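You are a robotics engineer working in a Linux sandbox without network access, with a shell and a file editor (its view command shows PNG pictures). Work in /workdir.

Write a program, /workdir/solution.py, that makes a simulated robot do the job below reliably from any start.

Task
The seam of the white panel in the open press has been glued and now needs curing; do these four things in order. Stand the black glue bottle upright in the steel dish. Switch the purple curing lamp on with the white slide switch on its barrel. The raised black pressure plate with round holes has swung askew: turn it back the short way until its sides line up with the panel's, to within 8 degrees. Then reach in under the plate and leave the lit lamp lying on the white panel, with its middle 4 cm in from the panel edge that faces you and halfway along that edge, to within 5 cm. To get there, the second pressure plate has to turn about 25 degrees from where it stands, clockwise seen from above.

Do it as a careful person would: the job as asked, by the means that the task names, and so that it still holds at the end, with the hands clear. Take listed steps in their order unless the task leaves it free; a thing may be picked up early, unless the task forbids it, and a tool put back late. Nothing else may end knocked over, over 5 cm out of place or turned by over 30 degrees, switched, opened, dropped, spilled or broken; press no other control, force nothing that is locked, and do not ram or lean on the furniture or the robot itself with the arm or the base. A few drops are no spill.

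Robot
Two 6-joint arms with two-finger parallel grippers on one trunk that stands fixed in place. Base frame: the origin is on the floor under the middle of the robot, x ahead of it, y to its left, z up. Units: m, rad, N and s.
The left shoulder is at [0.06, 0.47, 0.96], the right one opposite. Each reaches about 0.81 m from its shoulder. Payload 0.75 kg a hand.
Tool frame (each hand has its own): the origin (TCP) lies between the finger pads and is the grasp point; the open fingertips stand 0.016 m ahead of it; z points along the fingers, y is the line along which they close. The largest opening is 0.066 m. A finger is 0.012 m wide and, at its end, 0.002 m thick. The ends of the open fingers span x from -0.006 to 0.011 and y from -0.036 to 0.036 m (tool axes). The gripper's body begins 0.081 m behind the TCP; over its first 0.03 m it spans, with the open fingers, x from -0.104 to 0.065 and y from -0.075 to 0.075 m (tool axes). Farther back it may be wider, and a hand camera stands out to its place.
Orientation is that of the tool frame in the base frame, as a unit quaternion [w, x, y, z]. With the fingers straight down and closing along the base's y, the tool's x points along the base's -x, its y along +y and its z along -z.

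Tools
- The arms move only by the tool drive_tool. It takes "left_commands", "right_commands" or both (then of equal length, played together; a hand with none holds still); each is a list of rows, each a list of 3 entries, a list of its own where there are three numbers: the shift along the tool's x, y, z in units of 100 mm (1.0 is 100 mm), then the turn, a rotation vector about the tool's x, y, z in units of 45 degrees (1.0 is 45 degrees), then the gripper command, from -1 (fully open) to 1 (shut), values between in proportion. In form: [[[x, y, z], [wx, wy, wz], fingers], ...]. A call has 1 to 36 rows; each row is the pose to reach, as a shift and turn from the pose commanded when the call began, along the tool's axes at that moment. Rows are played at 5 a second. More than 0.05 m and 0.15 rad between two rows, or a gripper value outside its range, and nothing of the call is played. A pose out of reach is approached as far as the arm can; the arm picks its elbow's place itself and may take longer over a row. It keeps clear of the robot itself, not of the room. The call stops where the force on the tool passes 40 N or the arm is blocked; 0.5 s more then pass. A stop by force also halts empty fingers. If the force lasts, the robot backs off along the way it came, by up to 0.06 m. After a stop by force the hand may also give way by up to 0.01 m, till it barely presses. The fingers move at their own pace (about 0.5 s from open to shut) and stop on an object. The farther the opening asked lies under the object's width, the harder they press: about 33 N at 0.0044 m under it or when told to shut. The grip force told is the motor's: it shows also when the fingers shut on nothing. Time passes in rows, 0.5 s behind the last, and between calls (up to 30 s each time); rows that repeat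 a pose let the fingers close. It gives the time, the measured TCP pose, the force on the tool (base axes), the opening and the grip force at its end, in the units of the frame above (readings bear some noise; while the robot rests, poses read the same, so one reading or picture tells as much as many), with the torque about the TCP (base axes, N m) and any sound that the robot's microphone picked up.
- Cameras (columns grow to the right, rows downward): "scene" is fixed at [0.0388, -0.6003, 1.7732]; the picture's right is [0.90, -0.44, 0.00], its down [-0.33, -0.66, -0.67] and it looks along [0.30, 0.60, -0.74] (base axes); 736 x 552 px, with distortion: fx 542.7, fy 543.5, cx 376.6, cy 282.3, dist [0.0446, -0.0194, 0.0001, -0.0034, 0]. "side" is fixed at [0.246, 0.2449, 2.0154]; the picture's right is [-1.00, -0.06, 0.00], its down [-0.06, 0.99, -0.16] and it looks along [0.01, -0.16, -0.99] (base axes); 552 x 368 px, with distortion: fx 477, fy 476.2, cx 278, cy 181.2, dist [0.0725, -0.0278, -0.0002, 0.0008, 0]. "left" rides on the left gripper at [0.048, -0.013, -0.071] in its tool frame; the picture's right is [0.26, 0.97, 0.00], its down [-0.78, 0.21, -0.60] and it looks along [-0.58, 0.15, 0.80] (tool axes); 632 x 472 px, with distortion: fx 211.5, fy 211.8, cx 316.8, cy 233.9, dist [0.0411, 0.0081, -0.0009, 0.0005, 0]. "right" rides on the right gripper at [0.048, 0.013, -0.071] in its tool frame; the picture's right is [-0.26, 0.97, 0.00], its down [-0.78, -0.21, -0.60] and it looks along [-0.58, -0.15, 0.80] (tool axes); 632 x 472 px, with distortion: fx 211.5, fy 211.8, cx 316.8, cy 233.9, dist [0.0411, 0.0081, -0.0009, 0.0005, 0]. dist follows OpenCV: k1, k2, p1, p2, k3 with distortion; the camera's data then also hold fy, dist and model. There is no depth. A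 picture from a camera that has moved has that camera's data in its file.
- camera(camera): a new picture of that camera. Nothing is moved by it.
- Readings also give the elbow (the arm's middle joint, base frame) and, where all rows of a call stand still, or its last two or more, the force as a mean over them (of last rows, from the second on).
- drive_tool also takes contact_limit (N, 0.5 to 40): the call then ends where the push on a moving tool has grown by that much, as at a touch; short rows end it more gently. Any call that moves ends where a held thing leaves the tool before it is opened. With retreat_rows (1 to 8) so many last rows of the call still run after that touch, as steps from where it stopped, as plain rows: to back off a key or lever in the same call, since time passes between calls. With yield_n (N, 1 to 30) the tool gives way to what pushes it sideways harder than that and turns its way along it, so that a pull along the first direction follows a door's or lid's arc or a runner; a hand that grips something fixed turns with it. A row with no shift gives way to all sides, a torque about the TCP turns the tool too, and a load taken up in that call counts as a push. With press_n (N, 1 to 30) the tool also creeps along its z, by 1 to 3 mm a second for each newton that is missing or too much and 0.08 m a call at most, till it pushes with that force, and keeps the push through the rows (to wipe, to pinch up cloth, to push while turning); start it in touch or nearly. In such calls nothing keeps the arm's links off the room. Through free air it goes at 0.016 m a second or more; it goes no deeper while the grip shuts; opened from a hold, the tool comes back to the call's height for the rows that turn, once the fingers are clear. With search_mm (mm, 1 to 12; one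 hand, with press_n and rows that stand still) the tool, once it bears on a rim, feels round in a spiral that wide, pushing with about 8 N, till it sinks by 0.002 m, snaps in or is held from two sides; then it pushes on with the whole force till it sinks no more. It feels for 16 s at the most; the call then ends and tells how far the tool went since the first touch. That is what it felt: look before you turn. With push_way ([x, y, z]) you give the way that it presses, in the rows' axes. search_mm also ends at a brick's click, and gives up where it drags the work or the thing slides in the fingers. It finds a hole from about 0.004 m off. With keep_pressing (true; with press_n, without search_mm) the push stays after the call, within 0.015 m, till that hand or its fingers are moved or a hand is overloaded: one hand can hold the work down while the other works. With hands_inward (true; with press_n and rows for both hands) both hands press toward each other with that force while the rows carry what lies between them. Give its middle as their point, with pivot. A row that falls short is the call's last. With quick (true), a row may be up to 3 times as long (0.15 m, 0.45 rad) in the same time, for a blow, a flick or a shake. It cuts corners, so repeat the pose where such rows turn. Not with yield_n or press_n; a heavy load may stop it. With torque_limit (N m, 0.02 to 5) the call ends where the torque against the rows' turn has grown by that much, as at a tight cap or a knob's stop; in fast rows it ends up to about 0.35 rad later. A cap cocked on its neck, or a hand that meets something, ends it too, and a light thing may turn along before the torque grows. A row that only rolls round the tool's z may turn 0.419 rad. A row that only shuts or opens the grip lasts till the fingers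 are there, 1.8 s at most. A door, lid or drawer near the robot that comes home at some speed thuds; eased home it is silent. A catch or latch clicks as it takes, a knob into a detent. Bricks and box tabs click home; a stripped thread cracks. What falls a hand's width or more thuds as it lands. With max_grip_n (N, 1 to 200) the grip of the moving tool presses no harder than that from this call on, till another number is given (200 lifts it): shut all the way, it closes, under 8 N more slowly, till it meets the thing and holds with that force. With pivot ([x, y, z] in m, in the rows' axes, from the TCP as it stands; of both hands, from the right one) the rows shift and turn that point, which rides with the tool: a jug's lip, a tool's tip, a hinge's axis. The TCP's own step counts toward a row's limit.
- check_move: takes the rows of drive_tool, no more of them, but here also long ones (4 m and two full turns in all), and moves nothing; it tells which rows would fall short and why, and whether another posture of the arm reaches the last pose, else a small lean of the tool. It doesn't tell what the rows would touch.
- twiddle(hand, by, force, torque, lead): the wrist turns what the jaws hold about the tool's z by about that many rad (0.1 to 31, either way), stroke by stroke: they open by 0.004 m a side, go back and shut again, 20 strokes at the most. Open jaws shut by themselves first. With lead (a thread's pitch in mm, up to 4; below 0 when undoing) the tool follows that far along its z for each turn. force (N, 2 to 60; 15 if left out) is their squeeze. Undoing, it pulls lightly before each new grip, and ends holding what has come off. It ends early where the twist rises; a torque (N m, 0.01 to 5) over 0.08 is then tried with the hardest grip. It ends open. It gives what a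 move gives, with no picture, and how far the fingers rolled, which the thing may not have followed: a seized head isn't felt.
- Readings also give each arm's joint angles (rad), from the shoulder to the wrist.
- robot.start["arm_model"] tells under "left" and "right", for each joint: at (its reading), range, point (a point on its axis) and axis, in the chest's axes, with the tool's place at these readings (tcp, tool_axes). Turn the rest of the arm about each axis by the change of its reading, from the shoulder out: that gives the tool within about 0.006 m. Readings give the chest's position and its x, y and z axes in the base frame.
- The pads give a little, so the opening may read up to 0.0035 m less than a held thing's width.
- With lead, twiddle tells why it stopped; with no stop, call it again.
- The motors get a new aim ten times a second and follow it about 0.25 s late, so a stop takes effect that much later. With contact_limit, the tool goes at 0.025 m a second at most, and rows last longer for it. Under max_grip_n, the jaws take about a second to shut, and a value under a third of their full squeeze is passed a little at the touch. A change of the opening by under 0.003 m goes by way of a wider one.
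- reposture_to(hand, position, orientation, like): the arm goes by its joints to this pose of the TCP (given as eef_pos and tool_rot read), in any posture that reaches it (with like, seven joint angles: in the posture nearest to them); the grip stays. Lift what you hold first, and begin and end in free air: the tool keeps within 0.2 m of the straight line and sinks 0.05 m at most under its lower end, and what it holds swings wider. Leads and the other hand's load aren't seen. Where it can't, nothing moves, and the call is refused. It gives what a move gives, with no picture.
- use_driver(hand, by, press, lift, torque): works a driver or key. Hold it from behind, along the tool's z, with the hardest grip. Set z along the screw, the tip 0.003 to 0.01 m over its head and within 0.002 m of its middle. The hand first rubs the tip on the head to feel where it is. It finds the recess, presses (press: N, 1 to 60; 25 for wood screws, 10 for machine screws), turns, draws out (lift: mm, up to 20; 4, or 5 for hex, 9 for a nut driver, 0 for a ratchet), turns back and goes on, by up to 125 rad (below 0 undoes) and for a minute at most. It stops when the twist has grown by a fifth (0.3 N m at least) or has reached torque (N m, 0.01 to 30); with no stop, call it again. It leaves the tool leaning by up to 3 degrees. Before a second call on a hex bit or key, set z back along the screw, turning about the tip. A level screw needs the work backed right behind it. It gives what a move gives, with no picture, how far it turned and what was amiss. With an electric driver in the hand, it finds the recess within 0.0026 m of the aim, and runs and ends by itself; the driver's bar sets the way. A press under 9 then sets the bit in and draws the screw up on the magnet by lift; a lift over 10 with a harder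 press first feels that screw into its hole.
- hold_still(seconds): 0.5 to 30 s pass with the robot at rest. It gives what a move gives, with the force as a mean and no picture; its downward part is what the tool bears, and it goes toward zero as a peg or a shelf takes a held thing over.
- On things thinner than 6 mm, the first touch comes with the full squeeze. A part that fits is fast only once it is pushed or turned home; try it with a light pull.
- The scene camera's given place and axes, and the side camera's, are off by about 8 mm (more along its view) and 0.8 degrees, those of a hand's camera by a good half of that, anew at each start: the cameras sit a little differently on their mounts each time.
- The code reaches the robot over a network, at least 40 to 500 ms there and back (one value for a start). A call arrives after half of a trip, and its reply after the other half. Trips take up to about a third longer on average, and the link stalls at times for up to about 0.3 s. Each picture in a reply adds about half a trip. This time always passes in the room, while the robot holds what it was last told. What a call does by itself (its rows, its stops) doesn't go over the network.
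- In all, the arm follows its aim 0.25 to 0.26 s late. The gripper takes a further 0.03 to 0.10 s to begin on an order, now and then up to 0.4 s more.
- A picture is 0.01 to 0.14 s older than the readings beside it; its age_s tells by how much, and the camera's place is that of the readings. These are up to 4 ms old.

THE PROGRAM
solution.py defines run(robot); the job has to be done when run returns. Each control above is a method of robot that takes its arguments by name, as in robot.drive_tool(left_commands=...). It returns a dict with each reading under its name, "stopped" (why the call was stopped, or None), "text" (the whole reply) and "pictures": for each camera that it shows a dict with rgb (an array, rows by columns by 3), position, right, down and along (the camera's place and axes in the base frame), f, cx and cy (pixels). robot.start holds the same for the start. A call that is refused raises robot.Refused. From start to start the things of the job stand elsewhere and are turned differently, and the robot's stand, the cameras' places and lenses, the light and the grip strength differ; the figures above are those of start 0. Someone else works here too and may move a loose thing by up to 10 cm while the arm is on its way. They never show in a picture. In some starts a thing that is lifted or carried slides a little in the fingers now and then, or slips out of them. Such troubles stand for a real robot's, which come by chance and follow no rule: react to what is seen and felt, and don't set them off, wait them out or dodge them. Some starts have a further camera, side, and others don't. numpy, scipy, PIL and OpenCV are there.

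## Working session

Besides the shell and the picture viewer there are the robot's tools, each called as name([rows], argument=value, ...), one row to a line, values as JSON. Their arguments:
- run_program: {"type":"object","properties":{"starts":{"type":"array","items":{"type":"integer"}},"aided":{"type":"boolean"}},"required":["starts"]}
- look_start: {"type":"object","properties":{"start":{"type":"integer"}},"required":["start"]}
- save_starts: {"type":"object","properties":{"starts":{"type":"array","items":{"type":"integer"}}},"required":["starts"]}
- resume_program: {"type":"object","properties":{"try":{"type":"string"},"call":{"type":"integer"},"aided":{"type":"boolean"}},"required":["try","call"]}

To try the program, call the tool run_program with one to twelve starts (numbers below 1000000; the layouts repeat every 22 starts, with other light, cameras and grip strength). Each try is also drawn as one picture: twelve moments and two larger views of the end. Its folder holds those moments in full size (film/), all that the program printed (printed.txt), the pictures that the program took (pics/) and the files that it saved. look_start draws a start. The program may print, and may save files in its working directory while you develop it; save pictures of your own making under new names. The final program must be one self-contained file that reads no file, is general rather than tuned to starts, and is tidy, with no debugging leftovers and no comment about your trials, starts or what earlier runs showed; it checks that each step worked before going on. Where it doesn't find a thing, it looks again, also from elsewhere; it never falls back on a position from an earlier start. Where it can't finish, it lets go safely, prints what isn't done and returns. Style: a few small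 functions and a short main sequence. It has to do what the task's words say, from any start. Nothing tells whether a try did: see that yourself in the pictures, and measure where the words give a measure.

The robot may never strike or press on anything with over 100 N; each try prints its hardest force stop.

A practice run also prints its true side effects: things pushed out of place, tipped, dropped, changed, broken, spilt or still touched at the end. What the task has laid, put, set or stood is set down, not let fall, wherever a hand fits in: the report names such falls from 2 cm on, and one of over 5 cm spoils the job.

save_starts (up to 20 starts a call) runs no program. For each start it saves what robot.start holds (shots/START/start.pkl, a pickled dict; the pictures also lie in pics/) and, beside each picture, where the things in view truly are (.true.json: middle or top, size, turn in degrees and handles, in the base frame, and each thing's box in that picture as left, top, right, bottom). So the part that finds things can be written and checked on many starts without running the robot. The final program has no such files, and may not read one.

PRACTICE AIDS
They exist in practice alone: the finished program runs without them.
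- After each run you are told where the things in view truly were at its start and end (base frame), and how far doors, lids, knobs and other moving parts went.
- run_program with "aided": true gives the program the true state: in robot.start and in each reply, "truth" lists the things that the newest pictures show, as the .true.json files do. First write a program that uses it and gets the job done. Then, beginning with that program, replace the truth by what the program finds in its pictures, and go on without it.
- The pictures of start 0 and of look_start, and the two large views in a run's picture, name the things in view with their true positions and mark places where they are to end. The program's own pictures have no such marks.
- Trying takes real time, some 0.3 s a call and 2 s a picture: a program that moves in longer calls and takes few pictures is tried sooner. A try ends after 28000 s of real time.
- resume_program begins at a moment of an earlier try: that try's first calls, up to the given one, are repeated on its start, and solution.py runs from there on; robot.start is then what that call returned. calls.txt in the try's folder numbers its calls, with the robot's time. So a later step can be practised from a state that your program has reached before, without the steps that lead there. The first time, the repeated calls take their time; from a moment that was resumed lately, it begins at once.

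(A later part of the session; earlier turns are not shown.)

run_program(starts=[54,55,56,57,58,59,60,61,62,63,64,65])

```text
start 54: the program ran to its end; ended at 360 s after 184 calls; force stops 0; side effects: none; picture: runs/023_start54/film.png
truly, at the start (base frame, m): glue bottle middle [0.316, 0.072, 0.861], turned -59.0 degrees; kitting dish middle [0.428, 0.228, 0.821], turned 101.0 degrees; curing lamp switch middle [0.242, -0.024, 0.83], slid to 0.0 (shut 0.0, open 0.008); second pressure plate middle [0.504, -0.007, 1.109], turned to 25.0 degrees (shut 0.0, open 360.0); curing lamp middle [0.241, -0.032, 0.813], turned 82.0 degrees; finished cover panel middle [0.504, -0.007, 0.981], turned 0.0 degrees; second full-turn button middle [0.532, 0.469, 1.223], slid to -0.0 (shut 0.0, open 0.004); second front lifting shoe middle [0.504, -0.147, 0.968], slid to -0.0 (shut 0.0, open 0.022); second back lifting shoe middle [0.504, 0.133, 0.968], slid to -0.0 (shut 0.0, open 0.022)
truly, at the end (base frame, m): glue bottle middle [0.432, 0.231, 0.875], turned -59.0 degrees; kitting dish middle [0.428, 0.228, 0.821], turned 101.0 degrees; curing lamp switch middle [0.423, -0.007, 1.016], slid to 0.008 (shut 0.0, open 0.008); second pressure plate middle [0.504, -0.007, 1.109], turned to 1.0 degrees (shut 0.0, open 360.0); curing lamp middle [0.407, -0.008, 0.999], turned 0.0 degrees; finished cover panel middle [0.504, -0.007, 0.981], turned 0.0 degrees; second full-turn button middle [0.532, 0.469, 1.223], slid to -0.0 (shut 0.0, open 0.004); lid middle [0.432, 0.231, 0.932], turned -59.0 degrees; second front lifting shoe middle [0.504, -0.147, 0.968], slid to -0.0 (shut 0.0, open 0.022); second back lifting shoe middle [0.504, 0.133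, 0.968], slid to -0.0 (shut 0.0, open 0.022); second left lifting shoe middle [0.364, -0.007, 0.968], slid to -0.0 (shut 0.0, open 0.022); second press ram middle [0.502, -0.007, 1.217], slid to 0.11 (shut -0.008, open 0.11)
truly, parts that move: curing lamp switch slides from 0 (shut) to 8 (open) mm: 0 at the start, 0 to 8 on the way, 8 at the end; second pressure plate turns from 0 (shut) to 360 (open) degrees: 25 at the start, 1 to 25 on the way, 1 at the end; second full-turn button slides from 0 (shut) to 4 (open) mm: -0 at the start, -0 to -0 on the way, -0 at the end; second front lifting shoe slides from 0 (shut) to 22 (open) mm: -0 at the start, -0 to -0 on the way, -0 at the end; second back lifting shoe slides from 0 (shut) to 22 (open) mm: -0 at the start, -0 to -0 on the way, -0 at the end; second left lifting shoe slides from 0 (shut) to 22 (open) mm: -0 at the start, -0 to -0 on the way, -0 at the end; second press ram slides from -8 (shut) to 110 (open) mm: 110 at the start, 110 to 110 on the way, 110 at the end; second turntable turns from 0 (shut) to 360 (open) degrees: 0 at the start, 0 to 0 on the way, 0 at the end

start 55: the program ran to its end; ended at 335 s after 196 calls; force stops 0; side effects: none; picture: runs/023_start55/film.png
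truly, at the start (base frame, m): glue bottle middle [0.377, 0.074, 0.861], turned -95.0 degrees; kitting dish middle [0.403, 0.279, 0.821], turned -41.0 degrees; curing lamp switch middle [0.348, -0.12, 0.83], slid to 0.0 (shut 0.0, open 0.008); second pressure plate middle [0.504, -0.057, 1.109], turned to 25.0 degrees (shut 0.0, open 360.0); curing lamp middle [0.345, -0.127, 0.813], turned 61.0 degrees; finished cover panel middle [0.504, -0.057, 0.981], turned 0.0 degrees; second front lifting shoe middle [0.504, -0.197, 0.968], slid to -0.0 (shut 0.0, open 0.022); lid middle [0.377, 0.074, 0.918], turned -95.0 degrees; second back lifting shoe middle [0.504, 0.083, 0.968], slid to -0.0 (shut 0.0, open 0.022)
truly, at the end (base frame, m): glue bottle middle [0.408, 0.277, 0.875], turned -47.0 degrees; kitting dish middle [0.403, 0.279, 0.821], turned -41.0 degrees; curing lamp switch middle [0.427, -0.055, 1.016], slid to 0.008 (shut 0.0, open 0.008); second pressure plate middle [0.504, -0.057, 1.109], turned to 2.1 degrees (shut 0.0, open 360.0); curing lamp middle [0.411, -0.055, 0.999], turned 0.0 degrees; finished cover panel middle [0.504, -0.057, 0.981], turned 0.0 degrees; lid middle [0.408, 0.277, 0.932], turned -47.0 degrees; second front lifting shoe middle [0.504, -0.197, 0.968], slid to -0.0 (shut 0.0, open 0.022); second left lifting shoe middle [0.364, -0.057, 0.968], slid to -0.0 (shut 0.0, open 0.022); second press ram middle [0.502, -0.057, 1.217], slid to 0.11 (shut -0.008, open 0.11); second back lifting shoe middle [0.504, 0.083, 0.968], slid to -0.0 (shut 0.0, open 0.022); second turntable middle [0.504, -0.057, 0.944], turned to 0.0 degrees (shut 0.0, open 360.0)
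truly, parts that move: curing lamp switch slides from 0 (shut) to 8 (open) mm: 0 at the start, 0 to 8 on the way, 8 at the end; second pressure plate turns from 0 (shut) to 360 (open) degrees: 25 at the start, 2.1 to 25 on the way, 2.1 at the end; second front lifting shoe slides from 0 (shut) to 22 (open) mm: -0 at the start, -0 to -0 on the way, -0 at the end; second back lifting shoe slides from 0 (shut) to 22 (open) mm: -0 at the start, -0 to -0 on the way, -0 at the end; second left lifting shoe slides from 0 (shut) to 22 (open) mm: -0 at the start, -0 to -0 on the way, -0 at the end; second press ram slides from -8 (shut) to 110 (open) mm: 110 at the start, 110 to 110 on the way, 110 at the end; second turntable turns from 0 (shut) to 360 (open) degrees: 0 at the start, 0 to 0 on the way, 0 at the end

start 56: the program ran to its end; ended at 394 s after 219 calls; force stops 0; side effects: none; picture: runs/023_start56/film.png
truly, at the start (base frame, m): glue bottle middle [0.266, 0.112, 0.861], turned 33.0 degrees; kitting dish middle [0.389, 0.327, 0.821], turned -125.0 degrees; curing lamp switch middle [0.314, -0.108, 0.83], slid to 0.0 (shut 0.0, open 0.008); second pressure plate middle [0.504, -0.007, 1.109], turned to 25.0 degrees (shut 0.0, open 360.0); curing lamp middle [0.321, -0.111, 0.813], turned 150.0 degrees; finished cover panel middle [0.504, -0.007, 0.981], turned 0.0 degrees; second front lifting shoe middle [0.504, -0.147, 0.968], slid to -0.0 (shut 0.0, open 0.022); lid middle [0.266, 0.112, 0.918], turned 33.0 degrees; second back lifting shoe middle [0.504, 0.133, 0.968], slid to -0.0 (shut 0.0, open 0.022)
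truly, at the end (base frame, m): glue bottle middle [0.387, 0.324, 0.875], turned 70.0 degrees; kitting dish middle [0.389, 0.327, 0.821], turned -125.0 degrees; curing lamp switch middle [0.424, -0.005, 1.016], slid to 0.008 (shut 0.0, open 0.008); second pressure plate middle [0.504, -0.007, 1.109], turned to -1.9 degrees (shut 0.0, open 360.0); curing lamp middle [0.408, -0.006, 0.999], turned 0.0 degrees; finished cover panel middle [0.504, -0.007, 0.981], turned 0.0 degrees; lid middle [0.387, 0.324, 0.932], turned 70.0 degrees; second front lifting shoe middle [0.504, -0.147, 0.968], slid to -0.0 (shut 0.0, open 0.022); second back lifting shoe middle [0.504, 0.133, 0.968], slid to -0.0 (shut 0.0, open 0.022); second left lifting shoe middle [0.364, -0.007, 0.968], slid to -0.0 (shut 0.0, open 0.022); second press ram middle [0.502, -0.007, 1.217], slid to 0.11 (shut -0.008, open 0.11)
truly, parts that move: curing lamp switch slides from 0 (shut) to 8 (open) mm: 0 at the start, 0 to 8 on the way, 8 at the end; second pressure plate turns from 0 (shut) to 360 (open) degrees: 25 at the start, -1.9 to 25 on the way, -1.9 at the end; second front lifting shoe slides from 0 (shut) to 22 (open) mm: -0 at the start, -0 to -0 on the way, -0 at the end; second back lifting shoe slides from 0 (shut) to 22 (open) mm: -0 at the start, -0 to -0 on the way, -0 at the end; second left lifting shoe slides from 0 (shut) to 22 (open) mm: -0 at the start, -0 to -0 on the way, -0 at the end; second press ram slides from -8 (shut) to 110 (open) mm: 110 at the start, 110 to 110 on the way, 110 at the end; second turntable turns from 0 (shut) to 360 (open) degrees: 0 at the start, 0 to 0 on the way, -0 at the end

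start 57: the program ran to its end; ended at 432 s after 221 calls; force stops 0; side effects: none; picture: runs/023_start57/film.png
truly, at the start (base frame, m): glue bottle middle [0.438, -0.019, 0.861], turned 63.0 degrees; kitting dish middle [0.372, 0.203, 0.821], turned -14.0 degrees; curing lamp switch middle [0.357, -0.149, 0.83], slid to 0.0 (shut 0.0, open 0.008); second pressure plate middle [0.554, -0.157, 1.109], turned to 25.0 degrees (shut 0.0, open 360.0); curing lamp middle [0.363, -0.155, 0.813], turned 140.0 degrees; finished cover panel middle [0.554, -0.157, 0.981], turned 0.0 degrees; second speed switch middle [0.59, 0.404, 1.227], turned to 90.0 degrees (shut 0.0, open 90.0); second full-turn button middle [0.582, 0.319, 1.223], slid to -0.0 (shut 0.0, open 0.004); second front lifting shoe middle [0.554, -0.297, 0.968], slid to -0.0 (shut 0.0, open 0.022); second left lifting shoe middle [0.414, -0.157, 0.968], slid to -0.0 (shut 0.0, open 0.022); second press ram middle [0.552, -0.157, 1.217], slid to 0.11 (shut -0.008, open 0.11)
truly, at the end (base frame, m): glue bottle middle [0.376, 0.198, 0.875], turned 51.0 degrees; kitting dish middle [0.372, 0.203, 0.821], turned -14.0 degrees; curing lamp switch middle [0.471, -0.152, 1.016], slid to 0.008 (shut 0.0, open 0.008); second pressure plate middle [0.554, -0.157, 1.109], turned to -2.0 degrees (shut 0.0, open 360.0); curing lamp middle [0.455, -0.153, 0.999], turned 1.0 degrees; finished cover panel middle [0.554, -0.157, 0.981], turned 0.0 degrees; lid middle [0.376, 0.198, 0.932], turned 51.0 degrees; second full-turn button middle [0.582, 0.319, 1.223], slid to -0.0 (shut 0.0, open 0.004); second speed switch middle [0.59, 0.404, 1.227], turned to 90.0 degrees (shut 0.0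, open 90.0); second front lifting shoe middle [0.554, -0.297, 0.968], slid to -0.0 (shut 0.0, open 0.022); second press ram middle [0.552, -0.157, 1.217], slid to 0.11 (shut -0.008, open 0.11); second turntable middle [0.554, -0.157, 0.944], turned to -0.0 degrees (shut 0.0, open 360.0)
truly, parts that move: curing lamp switch slides from 0 (shut) to 8 (open) mm: 0 at the start, 0 to 8 on the way, 8 at the end; second pressure plate turns from 0 (shut) to 360 (open) degrees: 25 at the start, -2.7 to 25 on the way, -2 at the end; second speed switch turns from 0 (shut) to 90 (open) degrees: 90 at the start, 90 to 90 on the way, 90 at the end; second full-turn button slides from 0 (shut) to 4 (open) mm: -0 at the start, -0 to -0 on the way, -0 at the end; second front lifting shoe slides from 0 (shut) to 22 (open) mm: -0 at the start, -0 to -0 on the way, -0 at the end; second left lifting shoe slides from 0 (shut) to 22 (open) mm: -0 at the start, -0 to -0 on the way, -0 at the end; second press ram slides from -8 (shut) to 110 (open) mm: 110 at the start, 110 to 110 on the way, 110 at the end; second turntable turns from 0 (shut) to 360 (open) degrees: 0 at the start, 0 to 0 on the way, -0 at the end

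start 58: the program ran to its end; ended at 416 s after 223 calls; force stops 0; side effects: none; picture: runs/023_start58/film.png
truly, at the start (base frame, m): glue bottle middle [0.324, 0.119, 0.861], turned -12.0 degrees; kitting dish middle [0.368, 0.303, 0.821], turned 156.0 degrees; curing lamp switch middle [0.339, -0.05, 0.83], slid to 0.0 (shut 0.0, open 0.008); second pressure plate middle [0.554, -0.007, 1.109], turned to 25.0 degrees (shut 0.0, open 360.0); curing lamp middle [0.345, -0.056, 0.813], turned 134.0 degrees; finished cover panel middle [0.554, -0.007, 0.981], turned 0.0 degrees; second full-turn button middle [0.582, 0.469, 1.223], slid to -0.0 (shut 0.0, open 0.004); lid middle [0.324, 0.119, 0.918], turned -12.0 degrees
truly, at the end (base frame, m): glue bottle middle [0.368, 0.301, 0.875], turned 35.0 degrees; kitting dish middle [0.368, 0.303, 0.821], turned 156.0 degrees; curing lamp switch middle [0.475, -0.009, 1.016], slid to 0.008 (shut 0.0, open 0.008); second pressure plate middle [0.554, -0.007, 1.109], turned to 1.3 degrees (shut 0.0, open 360.0); curing lamp middle [0.459, -0.009, 0.999], turned -1.0 degrees; finished cover panel middle [0.554, -0.007, 0.981], turned 0.0 degrees; lid middle [0.368, 0.301, 0.932], turned 35.0 degrees; second full-turn button middle [0.582, 0.469, 1.223], slid to -0.0 (shut 0.0, open 0.004); second front lifting shoe middle [0.554, -0.147, 0.968], slid to -0.0 (shut 0.0, open 0.022); second back lifting shoe middle [0.554, 0.133, 0.968], slid to -0.0 (shut 0.0, open 0.022); second left lifting shoe middle [0.414, -0.007, 0.968], slid to -0.0 (shut 0.0, open 0.022)
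truly, parts that move: curing lamp switch slides from 0 (shut) to 8 (open) mm: 0 at the start, 0 to 8 on the way, 8 at the end; second pressure plate turns from 0 (shut) to 360 (open) degrees: 25 at the start, 1.3 to 25 on the way, 1.3 at the end; second full-turn button slides from 0 (shut) to 4 (open) mm: -0 at the start, -0 to -0 on the way, -0 at the end; second left lifting shoe slides from 0 (shut) to 22 (open) mm: -0 at the start, -0 to -0 on the way, -0 at the end; second back lifting shoe slides from 0 (shut) to 22 (open) mm: -0 at the start, -0 to -0 on the way, -0 at the end; second press ram slides from -8 (shut) to 110 (open) mm: 110 at the start, 110 to 110 on the way, 110 at the end; second front lifting shoe slides from 0 (shut) to 22 (open) mm: -0 at the start, -0 to -0 on the way, -0 at the end; second turntable turns from 0 (shut) to 360 (open) degrees: 0 at the start, 0 to 0 on the way, 0 at the end

start 59: the program ran to its end; ended at 313 s after 201 calls; force stops 0; side effects: none; picture: runs/023_start59/film.png
truly, at the start (base frame, m): glue bottle middle [0.247, 0.172, 0.861], turned -144.0 degrees; kitting dish middle [0.416, 0.306, 0.821], turned 103.0 degrees; curing lamp switch middle [0.304, -0.088, 0.83], slid to 0.0 (shut 0.0, open 0.008); second pressure plate middle [0.504, -0.007, 1.109], turned to 25.0 degrees (shut 0.0, open 360.0); curing lamp middle [0.31, -0.093, 0.813], turned 140.0 degrees; finished cover panel middle [0.504, -0.007, 0.981], turned 0.0 degrees; second full-turn button middle [0.532, 0.469, 1.223], slid to -0.0 (shut 0.0, open 0.004); lid middle [0.247, 0.172, 0.918], turned -144.0 degrees; second back lifting shoe middle [0.504, 0.133, 0.968], slid to -0.0 (shut 0.0, open 0.022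)
truly, at the end (base frame, m): glue bottle middle [0.406, 0.31, 0.875], turned -108.0 degrees; kitting dish middle [0.416, 0.306, 0.821], turned 103.0 degrees; curing lamp switch middle [0.422, -0.008, 1.016], slid to 0.008 (shut 0.0, open 0.008); second pressure plate middle [0.504, -0.007, 1.109], turned to 1.9 degrees (shut 0.0, open 360.0); curing lamp middle [0.406, -0.008, 0.999], turned 0.0 degrees; finished cover panel middle [0.504, -0.007, 0.981], turned 0.0 degrees; lid middle [0.406, 0.31, 0.932], turned -108.0 degrees; second full-turn button middle [0.532, 0.469, 1.223], slid to -0.0 (shut 0.0, open 0.004); second front lifting shoe middle [0.504, -0.147, 0.968], slid to -0.0 (shut 0.0, open 0.022); second back lifting shoe middle [0.504, 0.133, 0.968], slid to -0.0 (shut 0.0, open 0.022); second left lifting shoe middle [0.364, -0.007, 0.968], slid to -0.0 (shut 0.0, open 0.022); second press ram middle [0.502, -0.007, 1.217], slid to 0.11 (shut -0.008, open 0.11)
truly, parts that move: curing lamp switch slides from 0 (shut) to 8 (open) mm: 0 at the start, 0 to 8 on the way, 8 at the end; second pressure plate turns from 0 (shut) to 360 (open) degrees: 25 at the start, 1.9 to 25 on the way, 1.9 at the end; second full-turn button slides from 0 (shut) to 4 (open) mm: -0 at the start, -0 to -0 on the way, -0 at the end; second back lifting shoe slides from 0 (shut) to 22 (open) mm: -0 at the start, -0 to -0 on the way, -0 at the end; second left lifting shoe slides from 0 (shut) to 22 (open) mm: -0 at the start, -0 to -0 on the way, -0 at the end; second press ram slides from -8 (shut) to 110 (open) mm: 110 at the start, 110 to 110 on the way, 110 at the end; second front lifting shoe slides from 0 (shut) to 22 (open) mm: -0 at the start, -0 to -0 on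 the way, -0 at the end; second turntable turns from 0 (shut) to 360 (open) degrees: 0 at the start, 0 to 0 on the way, -0 at the end

start 60: the program ran to its end; ended at 333 s after 212 calls; force stops 0; side effects: none; picture: runs/023_start60/film.png
truly, at the start (base frame, m): glue bottle middle [0.377, 0.127, 0.861], turned -88.0 degrees; kitting dish middle [0.285, 0.254, 0.821], turned -85.0 degrees; curing lamp switch middle [0.388, -0.038, 0.83], slid to 0.0 (shut 0.0, open 0.008); second pressure plate middle [0.504, -0.007, 1.109], turned to 25.0 degrees (shut 0.0, open 360.0); curing lamp middle [0.386, -0.046, 0.813], turned 72.0 degrees; finished cover panel middle [0.504, -0.007, 0.981], turned 0.0 degrees; lid middle [0.377, 0.127, 0.918], turned -88.0 degrees
truly, at the end (base frame, m): glue bottle middle [0.288, 0.254, 0.875], turned -64.0 degrees; kitting dish middle [0.285, 0.254, 0.821], turned -85.0 degrees; curing lamp switch middle [0.423, -0.004, 1.016], slid to 0.008 (shut 0.0, open 0.008); second pressure plate middle [0.504, -0.007, 1.109], turned to 1.1 degrees (shut 0.0, open 360.0); curing lamp middle [0.407, -0.004, 0.999], turned -1.0 degrees; finished cover panel middle [0.504, -0.007, 0.981], turned 0.0 degrees; lid middle [0.288, 0.254, 0.932], turned -64.0 degrees; second front lifting shoe middle [0.504, -0.147, 0.968], slid to -0.0 (shut 0.0, open 0.022); second left lifting shoe middle [0.364, -0.007, 0.968], slid to -0.0 (shut 0.0, open 0.022); second press ram middle [0.502, -0.007, 1.217], slid to 0.11 (shut -0.008, open 0.11)
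truly, parts that move: curing lamp switch slides from 0 (shut) to 8 (open) mm: 0 at the start, 0 to 8 on the way, 8 at the end; second pressure plate turns from 0 (shut) to 360 (open) degrees: 25 at the start, 1.1 to 25 on the way, 1.1 at the end; second left lifting shoe slides from 0 (shut) to 22 (open) mm: -0 at the start, -0 to -0 on the way, -0 at the end; second press ram slides from -8 (shut) to 110 (open) mm: 110 at the start, 110 to 110 on the way, 110 at the end; second back lifting shoe slides from 0 (shut) to 22 (open) mm: -0 at the start, -0 to -0 on the way, -0 at the end; second front lifting shoe slides from 0 (shut) to 22 (open) mm: -0 at the start, -0 to -0 on the way, -0 at the end; second turntable turns from 0 (shut) to 360 (open) degrees: 0 at the start, 0 to 0 on the way, -0 at the end

start 61: the program ran to its end; ended at 456 s after 219 calls; force stops 0; side effects: none; picture: runs/023_start61/film.png
truly, at the start (base frame, m): glue bottle middle [0.247, 0.145, 0.861], turned 122.0 degrees; kitting dish middle [0.306, 0.296, 0.821], turned 167.0 degrees; curing lamp switch middle [0.311, -0.018, 0.83], slid to 0.0 (shut 0.0, open 0.008); second pressure plate middle [0.504, -0.007, 1.109], turned to 25.0 degrees (shut 0.0, open 360.0); curing lamp middle [0.316, -0.025, 0.813], turned 125.0 degrees; finished cover panel middle [0.504, -0.007, 0.981], turned 0.0 degrees; second speed switch middle [0.54, 0.554, 1.227], turned to 90.0 degrees (shut 0.0, open 90.0); lid middle [0.247, 0.145, 0.918], turned 122.0 degrees; second front lifting shoe middle [0.504, -0.147, 0.968], slid to -0.0 (shut 0.0, open 0.022); second back lifting shoe middle [0.504, 0.133, 0.968], slid to -0.0 (shut 0.0, open 0.022)
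truly, at the end (base frame, m): glue bottle middle [0.308, 0.295, 0.875], turned 157.0 degrees; kitting dish middle [0.306, 0.296, 0.821], turned 167.0 degrees; curing lamp switch middle [0.424, -0.009, 1.016], slid to 0.008 (shut 0.0, open 0.008); second pressure plate middle [0.504, -0.007, 1.109], turned to 1.2 degrees (shut 0.0, open 360.0); curing lamp middle [0.408, -0.009, 0.999], turned -1.0 degrees; finished cover panel middle [0.504, -0.007, 0.981], turned 0.0 degrees; lid middle [0.308, 0.295, 0.932], turned 157.0 degrees; second speed switch middle [0.54, 0.554, 1.227], turned to 90.0 degrees (shut 0.0, open 90.0); second front lifting shoe middle [0.504, -0.147, 0.968], slid to -0.0 (shut 0.0, open 0.022); second back lifting shoe middle [0.504, 0.133, 0.968], slid to -0.0 (shut 0.0, open 0.022); second left lifting shoe middle [0.364, -0.007, 0.968], slid to -0.0 (shut 0.0, open 0.022); second press ram middle [0.502, -0.007, 1.217], slid to 0.11 (shut -0.008, open 0.11)
truly, parts that move: curing lamp switch slides from 0 (shut) to 8 (open) mm: 0 at the start, 0 to 8 on the way, 8 at the end; second pressure plate turns from 0 (shut) to 360 (open) degrees: 25 at the start, 1.2 to 25 on the way, 1.2 at the end; second speed switch turns from 0 (shut) to 90 (open) degrees: 90 at the start, 90 to 90 on the way, 90 at the end; second front lifting shoe slides from 0 (shut) to 22 (open) mm: -0 at the start, -0 to -0 on the way, -0 at the end; second back lifting shoe slides from 0 (shut) to 22 (open) mm: -0 at the start, -0 to -0 on the way, -0 at the end; second left lifting shoe slides from 0 (shut) to 22 (open) mm: -0 at the start, -0 to -0 on the way, -0 at the end; second press ram slides from -8 (shut) to 110 (open) mm: 110 at the start, 110 to 110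 on the way, 110 at the end; second turntable turns from 0 (shut) to 360 (open) degrees: 0 at the start, 0 to 0 on the way, -0 at the end
Setback: the fingers missed the switch.

start 62: the program ran to its end; ended at 302 s after 167 calls; force stops 0; side effects: none; picture: runs/023_start62/film.png
truly, at the start (base frame, m): glue bottle middle [0.392, 0.061, 0.861], turned 104.0 degrees; kitting dish middle [0.304, 0.269, 0.821], turned 116.0 degrees; curing lamp switch middle [0.32, -0.148, 0.83], slid to 0.0 (shut 0.0, open 0.008); second pressure plate middle [0.504, -0.007, 1.109], turned to 25.0 degrees (shut 0.0, open 360.0); curing lamp middle [0.317, -0.141, 0.813], turned -68.0 degrees; finished cover panel middle [0.504, -0.007, 0.981], turned 0.0 degrees; second back lifting shoe middle [0.504, 0.133, 0.968], slid to -0.0 (shut 0.0, open 0.022)
truly, at the end (base frame, m): glue bottle middle [0.306, 0.265, 0.875], turned 157.0 degrees; kitting dish middle [0.304, 0.269, 0.821], turned 116.0 degrees; curing lamp switch middle [0.424, -0.007, 1.016], slid to 0.008 (shut 0.0, open 0.008); second pressure plate middle [0.504, -0.007, 1.109], turned to 0.1 degrees (shut 0.0, open 360.0); curing lamp middle [0.408, -0.007, 0.999], turned 0.0 degrees; finished cover panel middle [0.504, -0.007, 0.981], turned 0.0 degrees; lid middle [0.306, 0.265, 0.932], turned 157.0 degrees; second front lifting shoe middle [0.504, -0.147, 0.968], slid to -0.0 (shut 0.0, open 0.022); second back lifting shoe middle [0.504, 0.133, 0.968], slid to -0.0 (shut 0.0, open 0.022); second left lifting shoe middle [0.364, -0.007, 0.968], slid to -0.0 (shut 0.0, open 0.022); second press ram middle [0.502, -0.007, 1.217], slid to 0.11 (shut -0.008, open 0.11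)
truly, parts that move: curing lamp switch slides from 0 (shut) to 8 (open) mm: 0 at the start, 0 to 8 on the way, 8 at the end; second pressure plate turns from 0 (shut) to 360 (open) degrees: 25 at the start, 0.1 to 25 on the way, 0.1 at the end; second back lifting shoe slides from 0 (shut) to 22 (open) mm: -0 at the start, -0 to -0 on the way, -0 at the end; second left lifting shoe slides from 0 (shut) to 22 (open) mm: -0 at the start, -0 to -0 on the way, -0 at the end; second press ram slides from -8 (shut) to 110 (open) mm: 110 at the start, 110 to 110 on the way, 110 at the end; second turntable turns from 0 (shut) to 360 (open) degrees: 0 at the start, 0 to 0 on the way, 0 at the end; second front lifting shoe slides from 0 (shut) to 22 (open) mm: -0 at the start, -0 to -0 on the way, -0 at the end; second right lifting shoe slides from 0 (shut) to 22 (open) mm: -0 at the start, -0 to -0 on the way, -0 at the end

start 63: the program ran to its end; ended at 256 s after 155 calls; force stops 0; side effects: none; picture: runs/023_start63/film.png
truly, at the start (base frame, m): glue bottle middle [0.346, -0.088, 0.861], turned -106.0 degrees; kitting dish middle [0.392, 0.221, 0.821], turned -57.0 degrees; curing lamp switch middle [0.384, -0.168, 0.83], slid to 0.0 (shut 0.0, open 0.008); second pressure plate middle [0.604, -0.107, 1.109], turned to 25.0 degrees (shut 0.0, open 360.0); curing lamp middle [0.376, -0.169, 0.813], turned 11.0 degrees; finished cover panel middle [0.604, -0.107, 0.981], turned 0.0 degrees; second left lifting shoe middle [0.464, -0.107, 0.968], slid to -0.0 (shut 0.0, open 0.022)
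truly, at the end (base frame, m): glue bottle middle [0.393, 0.224, 0.875], turned -46.0 degrees; kitting dish middle [0.392, 0.221, 0.821], turned -57.0 degrees; curing lamp switch middle [0.522, -0.107, 1.016], slid to 0.008 (shut 0.0, open 0.008); second pressure plate middle [0.604, -0.107, 1.109], turned to 2.8 degrees (shut 0.0, open 360.0); curing lamp middle [0.506, -0.107, 0.999], turned 0.0 degrees; finished cover panel middle [0.604, -0.107, 0.981], turned 0.0 degrees; lid middle [0.393, 0.224, 0.932], turned -46.0 degrees; second left lifting shoe middle [0.464, -0.107, 0.968], slid to -0.0 (shut 0.0, open 0.022); second front lifting shoe middle [0.604, -0.247, 0.968], slid to -0.0 (shut 0.0, open 0.022); second press ram middle [0.602, -0.107, 1.217], slid to 0.11 (shut -0.008, open 0.11)
truly, parts that move: curing lamp switch slides from 0 (shut) to 8 (open) mm: 0 at the start, 0 to 8 on the way, 8 at the end; second pressure plate turns from 0 (shut) to 360 (open) degrees: 25 at the start, 2.7 to 25 on the way, 2.8 at the end; second left lifting shoe slides from 0 (shut) to 22 (open) mm: -0 at the start, -0 to -0 on the way, -0 at the end; second press ram slides from -8 (shut) to 110 (open) mm: 110 at the start, 110 to 110 on the way, 110 at the end; second front lifting shoe slides from 0 (shut) to 22 (open) mm: -0 at the start, -0 to -0 on the way, -0 at the end; second back lifting shoe slides from 0 (shut) to 22 (open) mm: -0 at the start, -0 to -0 on the way, -0 at the end; second turntable turns from 0 (shut) to 360 (open) degrees: 0 at the start, 0 to 0 on the way, 0 at the end

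start 64: the program ran to its end; ended at 303 s after 181 calls; force stops 0; side effects: none; picture: runs/023_start64/film.png
truly, at the start (base frame, m): glue bottle middle [0.425, 0.029, 0.861], turned 38.0 degrees; kitting dish middle [0.456, 0.178, 0.821], turned 90.0 degrees; curing lamp switch middle [0.285, -0.088, 0.83], slid to 0.0 (shut 0.0, open 0.008); second pressure plate middle [0.504, -0.107, 1.109], turned to 25.0 degrees (shut 0.0, open 360.0); curing lamp middle [0.29, -0.081, 0.813], turned -122.0 degrees; finished cover panel middle [0.504, -0.107, 0.981], turned 0.0 degrees; second speed switch middle [0.54, 0.454, 1.227], turned to 90.0 degrees (shut 0.0, open 90.0); second full-turn button middle [0.532, 0.369, 1.223], slid to -0.0 (shut 0.0, open 0.004); second front lifting shoe middle [0.504, -0.247, 0.968], slid to -0.0 (shut 0.0, open 0.022); second left lifting shoe middle [0.364, -0.107, 0.968], slid to -0.0 (shut 0.0, open 0.022); second press ram middle [0.502, -0.107, 1.217], slid to 0.11 (shut -0.008, open 0.11)
truly, at the end (base frame, m): glue bottle middle [0.455, 0.178, 0.875], turned 50.0 degrees; kitting dish middle [0.456, 0.178, 0.821], turned 90.0 degrees; curing lamp switch middle [0.423, -0.109, 1.016], slid to 0.008 (shut 0.0, open 0.008); second pressure plate middle [0.504, -0.107, 1.109], turned to 1.5 degrees (shut 0.0, open 360.0); curing lamp middle [0.407, -0.109, 0.999], turned 0.0 degrees; finished cover panel middle [0.504, -0.107, 0.981], turned 0.0 degrees; second full-turn button middle [0.532, 0.369, 1.223], slid to -0.0 (shut 0.0, open 0.004); second speed switch middle [0.54, 0.454, 1.227], turned to 90.0 degrees (shut 0.0, open 90.0); second front lifting shoe middle [0.504, -0.247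, 0.968], slid to -0.0 (shut 0.0, open 0.022); second left lifting shoe middle [0.364, -0.107, 0.968], slid to -0.0 (shut 0.0, open 0.022); lid middle [0.455, 0.178, 0.932], turned 50.0 degrees; second press ram middle [0.502, -0.107, 1.217], slid to 0.11 (shut -0.008, open 0.11); second turntable middle [0.504, -0.107, 0.944], turned to 0.0 degrees (shut 0.0, open 360.0); second back lifting shoe middle [0.504, 0.033, 0.968], slid to -0.0 (shut 0.0, open 0.022)
truly, parts that move: curing lamp switch slides from 0 (shut) to 8 (open) mm: 0 at the start, 0 to 8 on the way, 8 at the end; second pressure plate turns from 0 (shut) to 360 (open) degrees: 25 at the start, 1.4 to 25 on the way, 1.5 at the end; second speed switch turns from 0 (shut) to 90 (open) degrees: 90 at the start, 90 to 90 on the way, 90 at the end; second full-turn button slides from 0 (shut) to 4 (open) mm: -0 at the start, -0 to -0 on the way, -0 at the end; second front lifting shoe slides from 0 (shut) to 22 (open) mm: -0 at the start, -0 to -0 on the way, -0 at the end; second left lifting shoe slides from 0 (shut) to 22 (open) mm: -0 at the start, -0 to -0 on the way, -0 at the end; second press ram slides from -8 (shut) to 110 (open) mm: 110 at the start, 110 to 110 on the way, 110 at the end; second back lifting shoe slides from 0 (shut) to 22 (open) mm: -0 at the start, -0 to -0 on the way, -0 at the end

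start 65: the program ran to its end; ended at 298 s after 186 calls; force stops 0; side effects: none; picture: runs/023_start65/film.png
truly, at the start (base frame, m): glue bottle middle [0.321, 0.053, 0.861], turned -37.0 degrees; kitting dish middle [0.347, 0.292, 0.821], turned 43.0 degrees; curing lamp switch middle [0.295, -0.15, 0.83], slid to 0.0 (shut 0.0, open 0.008); second pressure plate middle [0.504, -0.007, 1.109], turned to 25.0 degrees (shut 0.0, open 360.0); curing lamp middle [0.288, -0.147, 0.813], turned -29.0 degrees; finished cover panel middle [0.504, -0.007, 0.981], turned 0.0 degrees; second full-turn button middle [0.532, 0.469, 1.223], slid to -0.0 (shut 0.0, open 0.004); second speed switch middle [0.54, 0.554, 1.227], turned to 90.0 degrees (shut 0.0, open 90.0); second front lifting shoe middle [0.504, -0.147, 0.968], slid to -0.0 (shut 0.0, open 0.022); second back lifting shoe middle [0.504, 0.133, 0.968], slid to -0.0 (shut 0.0, open 0.022)
truly, at the end (base frame, m): glue bottle middle [0.346, 0.294, 0.875], turned -1.0 degrees; kitting dish middle [0.347, 0.292, 0.821], turned 43.0 degrees; curing lamp switch middle [0.422, -0.005, 1.016], slid to 0.008 (shut 0.0, open 0.008); second pressure plate middle [0.504, -0.007, 1.109], turned to 0.1 degrees (shut 0.0, open 360.0); curing lamp middle [0.406, -0.005, 0.999], turned 2.0 degrees; finished cover panel middle [0.504, -0.007, 0.981], turned 0.0 degrees; lid middle [0.346, 0.294, 0.932], turned -1.0 degrees; second full-turn button middle [0.532, 0.469, 1.223], slid to -0.0 (shut 0.0, open 0.004); second speed switch middle [0.54, 0.554, 1.227], turned to 90.0 degrees (shut 0.0, open 90.0); second front lifting shoe middle [0.504, -0.147, 0.968], slid to -0.0 (shut 0.0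, open 0.022); second back lifting shoe middle [0.504, 0.133, 0.968], slid to -0.0 (shut 0.0, open 0.022); second left lifting shoe middle [0.364, -0.007, 0.968], slid to -0.0 (shut 0.0, open 0.022); second press ram middle [0.502, -0.007, 1.217], slid to 0.11 (shut -0.008, open 0.11)
truly, parts that move: curing lamp switch slides from 0 (shut) to 8 (open) mm: 0 at the start, 0 to 8 on the way, 8 at the end; second pressure plate turns from 0 (shut) to 360 (open) degrees: 25 at the start, 0.1 to 25 on the way, 0.1 at the end; second full-turn button slides from 0 (shut) to 4 (open) mm: -0 at the start, -0 to -0 on the way, -0 at the end; second speed switch turns from 0 (shut) to 90 (open) degrees: 90 at the start, 90 to 90 on the way, 90 at the end; second front lifting shoe slides from 0 (shut) to 22 (open) mm: -0 at the start, -0 to -0 on the way, -0 at the end; second back lifting shoe slides from 0 (shut) to 22 (open) mm: -0 at the start, -0 to -0 on the way, -0 at the end; second left lifting shoe slides from 0 (shut) to 22 (open) mm: -0 at the start, -0 to -0 on the way, -0 at the end; second press ram slides from -8 (shut) to 110 (open) mm: 110 at the start, 110 to 110 on the way, 110 at the end
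```

```bash
cd /workdir/dev && export OMP_NUM_THREADS=1 OPENBLAS_NUM_THREADS=1 && cat ev.py dl.py && python ev.py 023 2>&1 | cut -c1-260
```

```text
# ev.py RUN.. : per try: looks, rejected looks, big corrections, jumps of things between sightings, misses, peak force
import pickle,sys,glob,re,numpy as np
for pat in sys.argv[1:]:
  for d in sorted(glob.glob(f'/workdir/runs/{pat}*')):
    L=open(d+'/say.txt').read().split('\n');last={};out=[];n=-1;big=[]
    for l in L:
        w=l.split()
        if l.startswith('look'):
            n=int(w[1])
            if float(w[-4])>9 and n>1: big.append(f'{n}:{w[-4]}/{w[-2]}/{w[-1]}')
        if l.startswith('grip'): last.pop('bottle' if float(w[1])>.035 else 'lamp',None)
        m=re.match(r'  seen (lamp|dish|bottle) \[(.*)\]',l)
        if m:
            p=np.array(m[2].split(),float)
            if m[1] in last and np.linalg.norm(p-last[m[1]])>.016: out.append(f'{n}:{m[1]}{np.round((p-last[m[1]])*1000).astype(int).tolist()}')
            last[m[1]]=p
        if l.startswith('switch'): out.append('sw'+w[1])
        if l.startswith('down'): out.append('dn'+re.findall(r'[-\d.]+',l)[2]+'/'+w[-1])
    st,G=pickle.load(open(d+'/log.pkl','rb'))
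    F=max(np.linalg.norm(e[2][h+'_contact_force']) for e in G if e[0]=='drive_tool' for h in('left','right'))
    print(d[14:],n+1,f'F{F:.0f}',' '.join(out),'| big',' '.join(big))
# dl.py RUN text before after : drive calls around say lines containing text
import pickle,sys,numpy as np
np.set_printoptions(linewidth=220,suppress=True,precision=3)
st,L=pickle.load(open(f'/workdir/runs/{sys.argv[1]}/log.pkl','rb'));b,a=int(sys.argv[3]),int(sys.argv[4])
idx=[i for i,e in enumerate(L) if e[0]=='say' and sys.argv[2] in e[1]]
show=sorted({j for i in idx for j in range(max(0,i-b),min(len(L),i+a+1))})
for j in show:
    c=L[j]
    if c[0]=='drive_tool':
        h='right' if 'right_commands' in c[1] else 'left';rows=c[1][h+'_commands'];r=c[2]
        print(j,h[0],len(rows),np.round(np.array(rows[0][0])*100,1),np.round(np.array(rows[-1][0])*100,1),np.round(np.array(rows[-1][1])*45,1),round(rows[-1][2],2),'|',r['t'],r[h+'_eef_pos'],r[h+'_contact_force'],r[h+'_opening'],np.delete(r[h+'_joint angles'],2),r['stopped'] and 'STOP')
    elif c[0]=='say': print(j,c[1][:150].replace('\n',' '))
023_start54 34 F27 dn2.1/14 sw0.07 dn0.4/19 sw0.93 sw0.93 dn-0.2/21 dn-0./11 | big 
023_start55 34 F32 dn1.7/11 dn-0.8/13 sw0.06 dn1.1/24 sw0.93 sw0.93 dn0.1/11 | big 
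023_start56 35 F28 dn-0.3/11 sw0.09 dn-0.4/25 sw0.1 dn-0.7/25 sw0.95 dn-1.5/12 dn1.1/13 | big 8:11.6/101/0.72
023_start57 40 F22 dn-0.5/11 sw0.07 dn-1.2/20 sw0.93 sw0.93 dn-3.9/18 dn-0.1/11 | big 3:10.6/217/0.72 26:9.2/73/0.85
023_start58 35 F31 dn3.4/16 sw0.0 dn4.5/18 sw0.77 dn5.9/18 15:lamp[-13, 15, 0] sw0.85 dn0.4/13 dn-2.1/9 | big 
023_start59 34 F29 dn-1.1/14 sw0.19 dn-0.6/24 sw0.87 sw0.87 dn0.3/16 dn-0.2/15 | big 8:9.4/115/0.74
023_start60 41 F28 dn5.4/11 dn1.2/18 sw0.05 dn3.7/23 sw0.95 sw0.95 dn-0.8/12 | big 15:14.2/86/0.59
023_start61 38 F33 dn1.4/12 sw0.1 14:lamp[-14, 75, -1] sw0.1 dn-0.2/23 sw0.91 sw0.91 dn0.1/18 dn-3.3/13 | big 8:14.9/136/0.78
023_start62 30 F25 dn2./12 sw0.1 dn-0.7/23 sw0.96 sw0.96 dn1.2/14 | big 11:13.4/94/0.85
023_start63 26 F33 dn1.3/18 sw0.06 dn-0.7/24 sw0.94 sw0.94 dn0.8/10 | big 3:11.8/160/0.71
023_start64 33 F24 dn3.8/12 sw0.09 dn-0.8/23 sw0.95 sw0.95 dn0.1/19 dn-0.3/12 | big 
023_start65 36 F29 dn4.2/15 sw0.09 dn0.9/28 sw0.94 sw0.94 dn1.9/21 dn-0.4/14 | big 
```

```bash
cd /workdir/dev && export OMP_NUM_THREADS=1 OPENBLAS_NUM_THREADS=1 && ls ../runs/023_start61 && grep -n -B22 -A30 "missed" ../runs/023_start61/say.txt | cut -c1-200
```

```text
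calls.txt
film
film.png
log.pkl
pics
printed.txt
say.txt
solution.py
104-  seen dish [-0.202  0.294  0.8  ] 0.0 1.0
105-    bottle 1 [35]
106-    plate 13 27.8
107-roll 0 0 0.14
108-plan right 12 [-0.2   -0.012  0.849] [  5.  60. 180.] to [-0.188 -0.018  0.801] 125
109-route 0.029 3
110-look 12 r [-0.234 -0.044  0.91 ] [  18.   71. -123.] d 2.1 0.4 104 0.73
111-    lamp [137, 103]
112-  seen lamp [-0.188 -0.017  0.8  ] 124.8 1.0
113-    dish 0.42 [0.02, 0.23] 0.19
114-    bottle 1 []
115-    plate 0 25.9
116-roll 0 0 0.2
117-look 13 r [-0.2   -0.013  0.882] [   5.   60. -179.] d 0.3 0.1 32 0.63
118-    lamp [181, 81]
119-  seen lamp [-0.189 -0.018  0.801] 125.2 1.0
120-    dish 0.27 [-0.04, 0.1] 0.13
121-    bottle 1 []
122-    plate 0 25.9
123-roll 0 0 0.1
124-switch 0.1
125-settle 1 1.9 [ 2. 11.  9.  3.  6.  5.]
126:PRINT Setback: the fingers missed the switch.
127-look 14 r [-0.32  -0.021  0.916] [   0.   35. -179.] d 1.9 0.4 85 0.87
128-    lamp []
129-    lamp [109, 108, 107, 107, 63, 63, 62, 62]
130-  seen lamp [-0.203  0.057  0.8  ] 125.7 1.0
131-    dish 0.86 [-0.2, 0.3] 0.57
132-  seen dish [-0.2    0.298  0.8  ] 0.0 1.0
133-    bottle 1 []
134-    plate 0 25.9
135-roll 0 0 0.08
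136-plan right 26 [-0.214  0.065  0.848] [ -9.  60. 180.] to [-0.203  0.057  0.8  ] 126
137-look 15 r [-0.261  0.038  0.902] [ -8.  50. 180.] d 2.1 0.3 44 0.7
138-    lamp [156, 85]
139-  seen lamp [-0.204  0.056  0.801] 125.7 1.0
140-    dish 0.66 [-0.2, 0.3] 0.25
141-  seen dish [-0.198  0.3    0.8  ] 0.0 1.0
142-    bottle 1 []
143-    plate 0 25.9
144-roll 0 0 0.08
145-look 16 r [-0.214  0.065  0.883] [ -9.  60. 179.] d 0.6 0.1 43 0.78
146-    lamp [180, 111]
147-  seen lamp [-0.204  0.056  0.801] 125.9 1.0
148-    dish 0.34 [-0.2, 0.3] 0.14
149-    bottle 1 []
150-    plate 0 25.9
151-roll 0 0 0.1
152-switch 0.1
153-settle 1 1.1 [ 2. 11. 11.  3.  6.  5.]
154-down [ 0.8  0.7 -0.2] 23
155-look 17 r [-0.226  0.073  0.86 ] [-12.  60. 177.] d 0.0 0.0 26 0.6
156-    lamp [199, 119]
```

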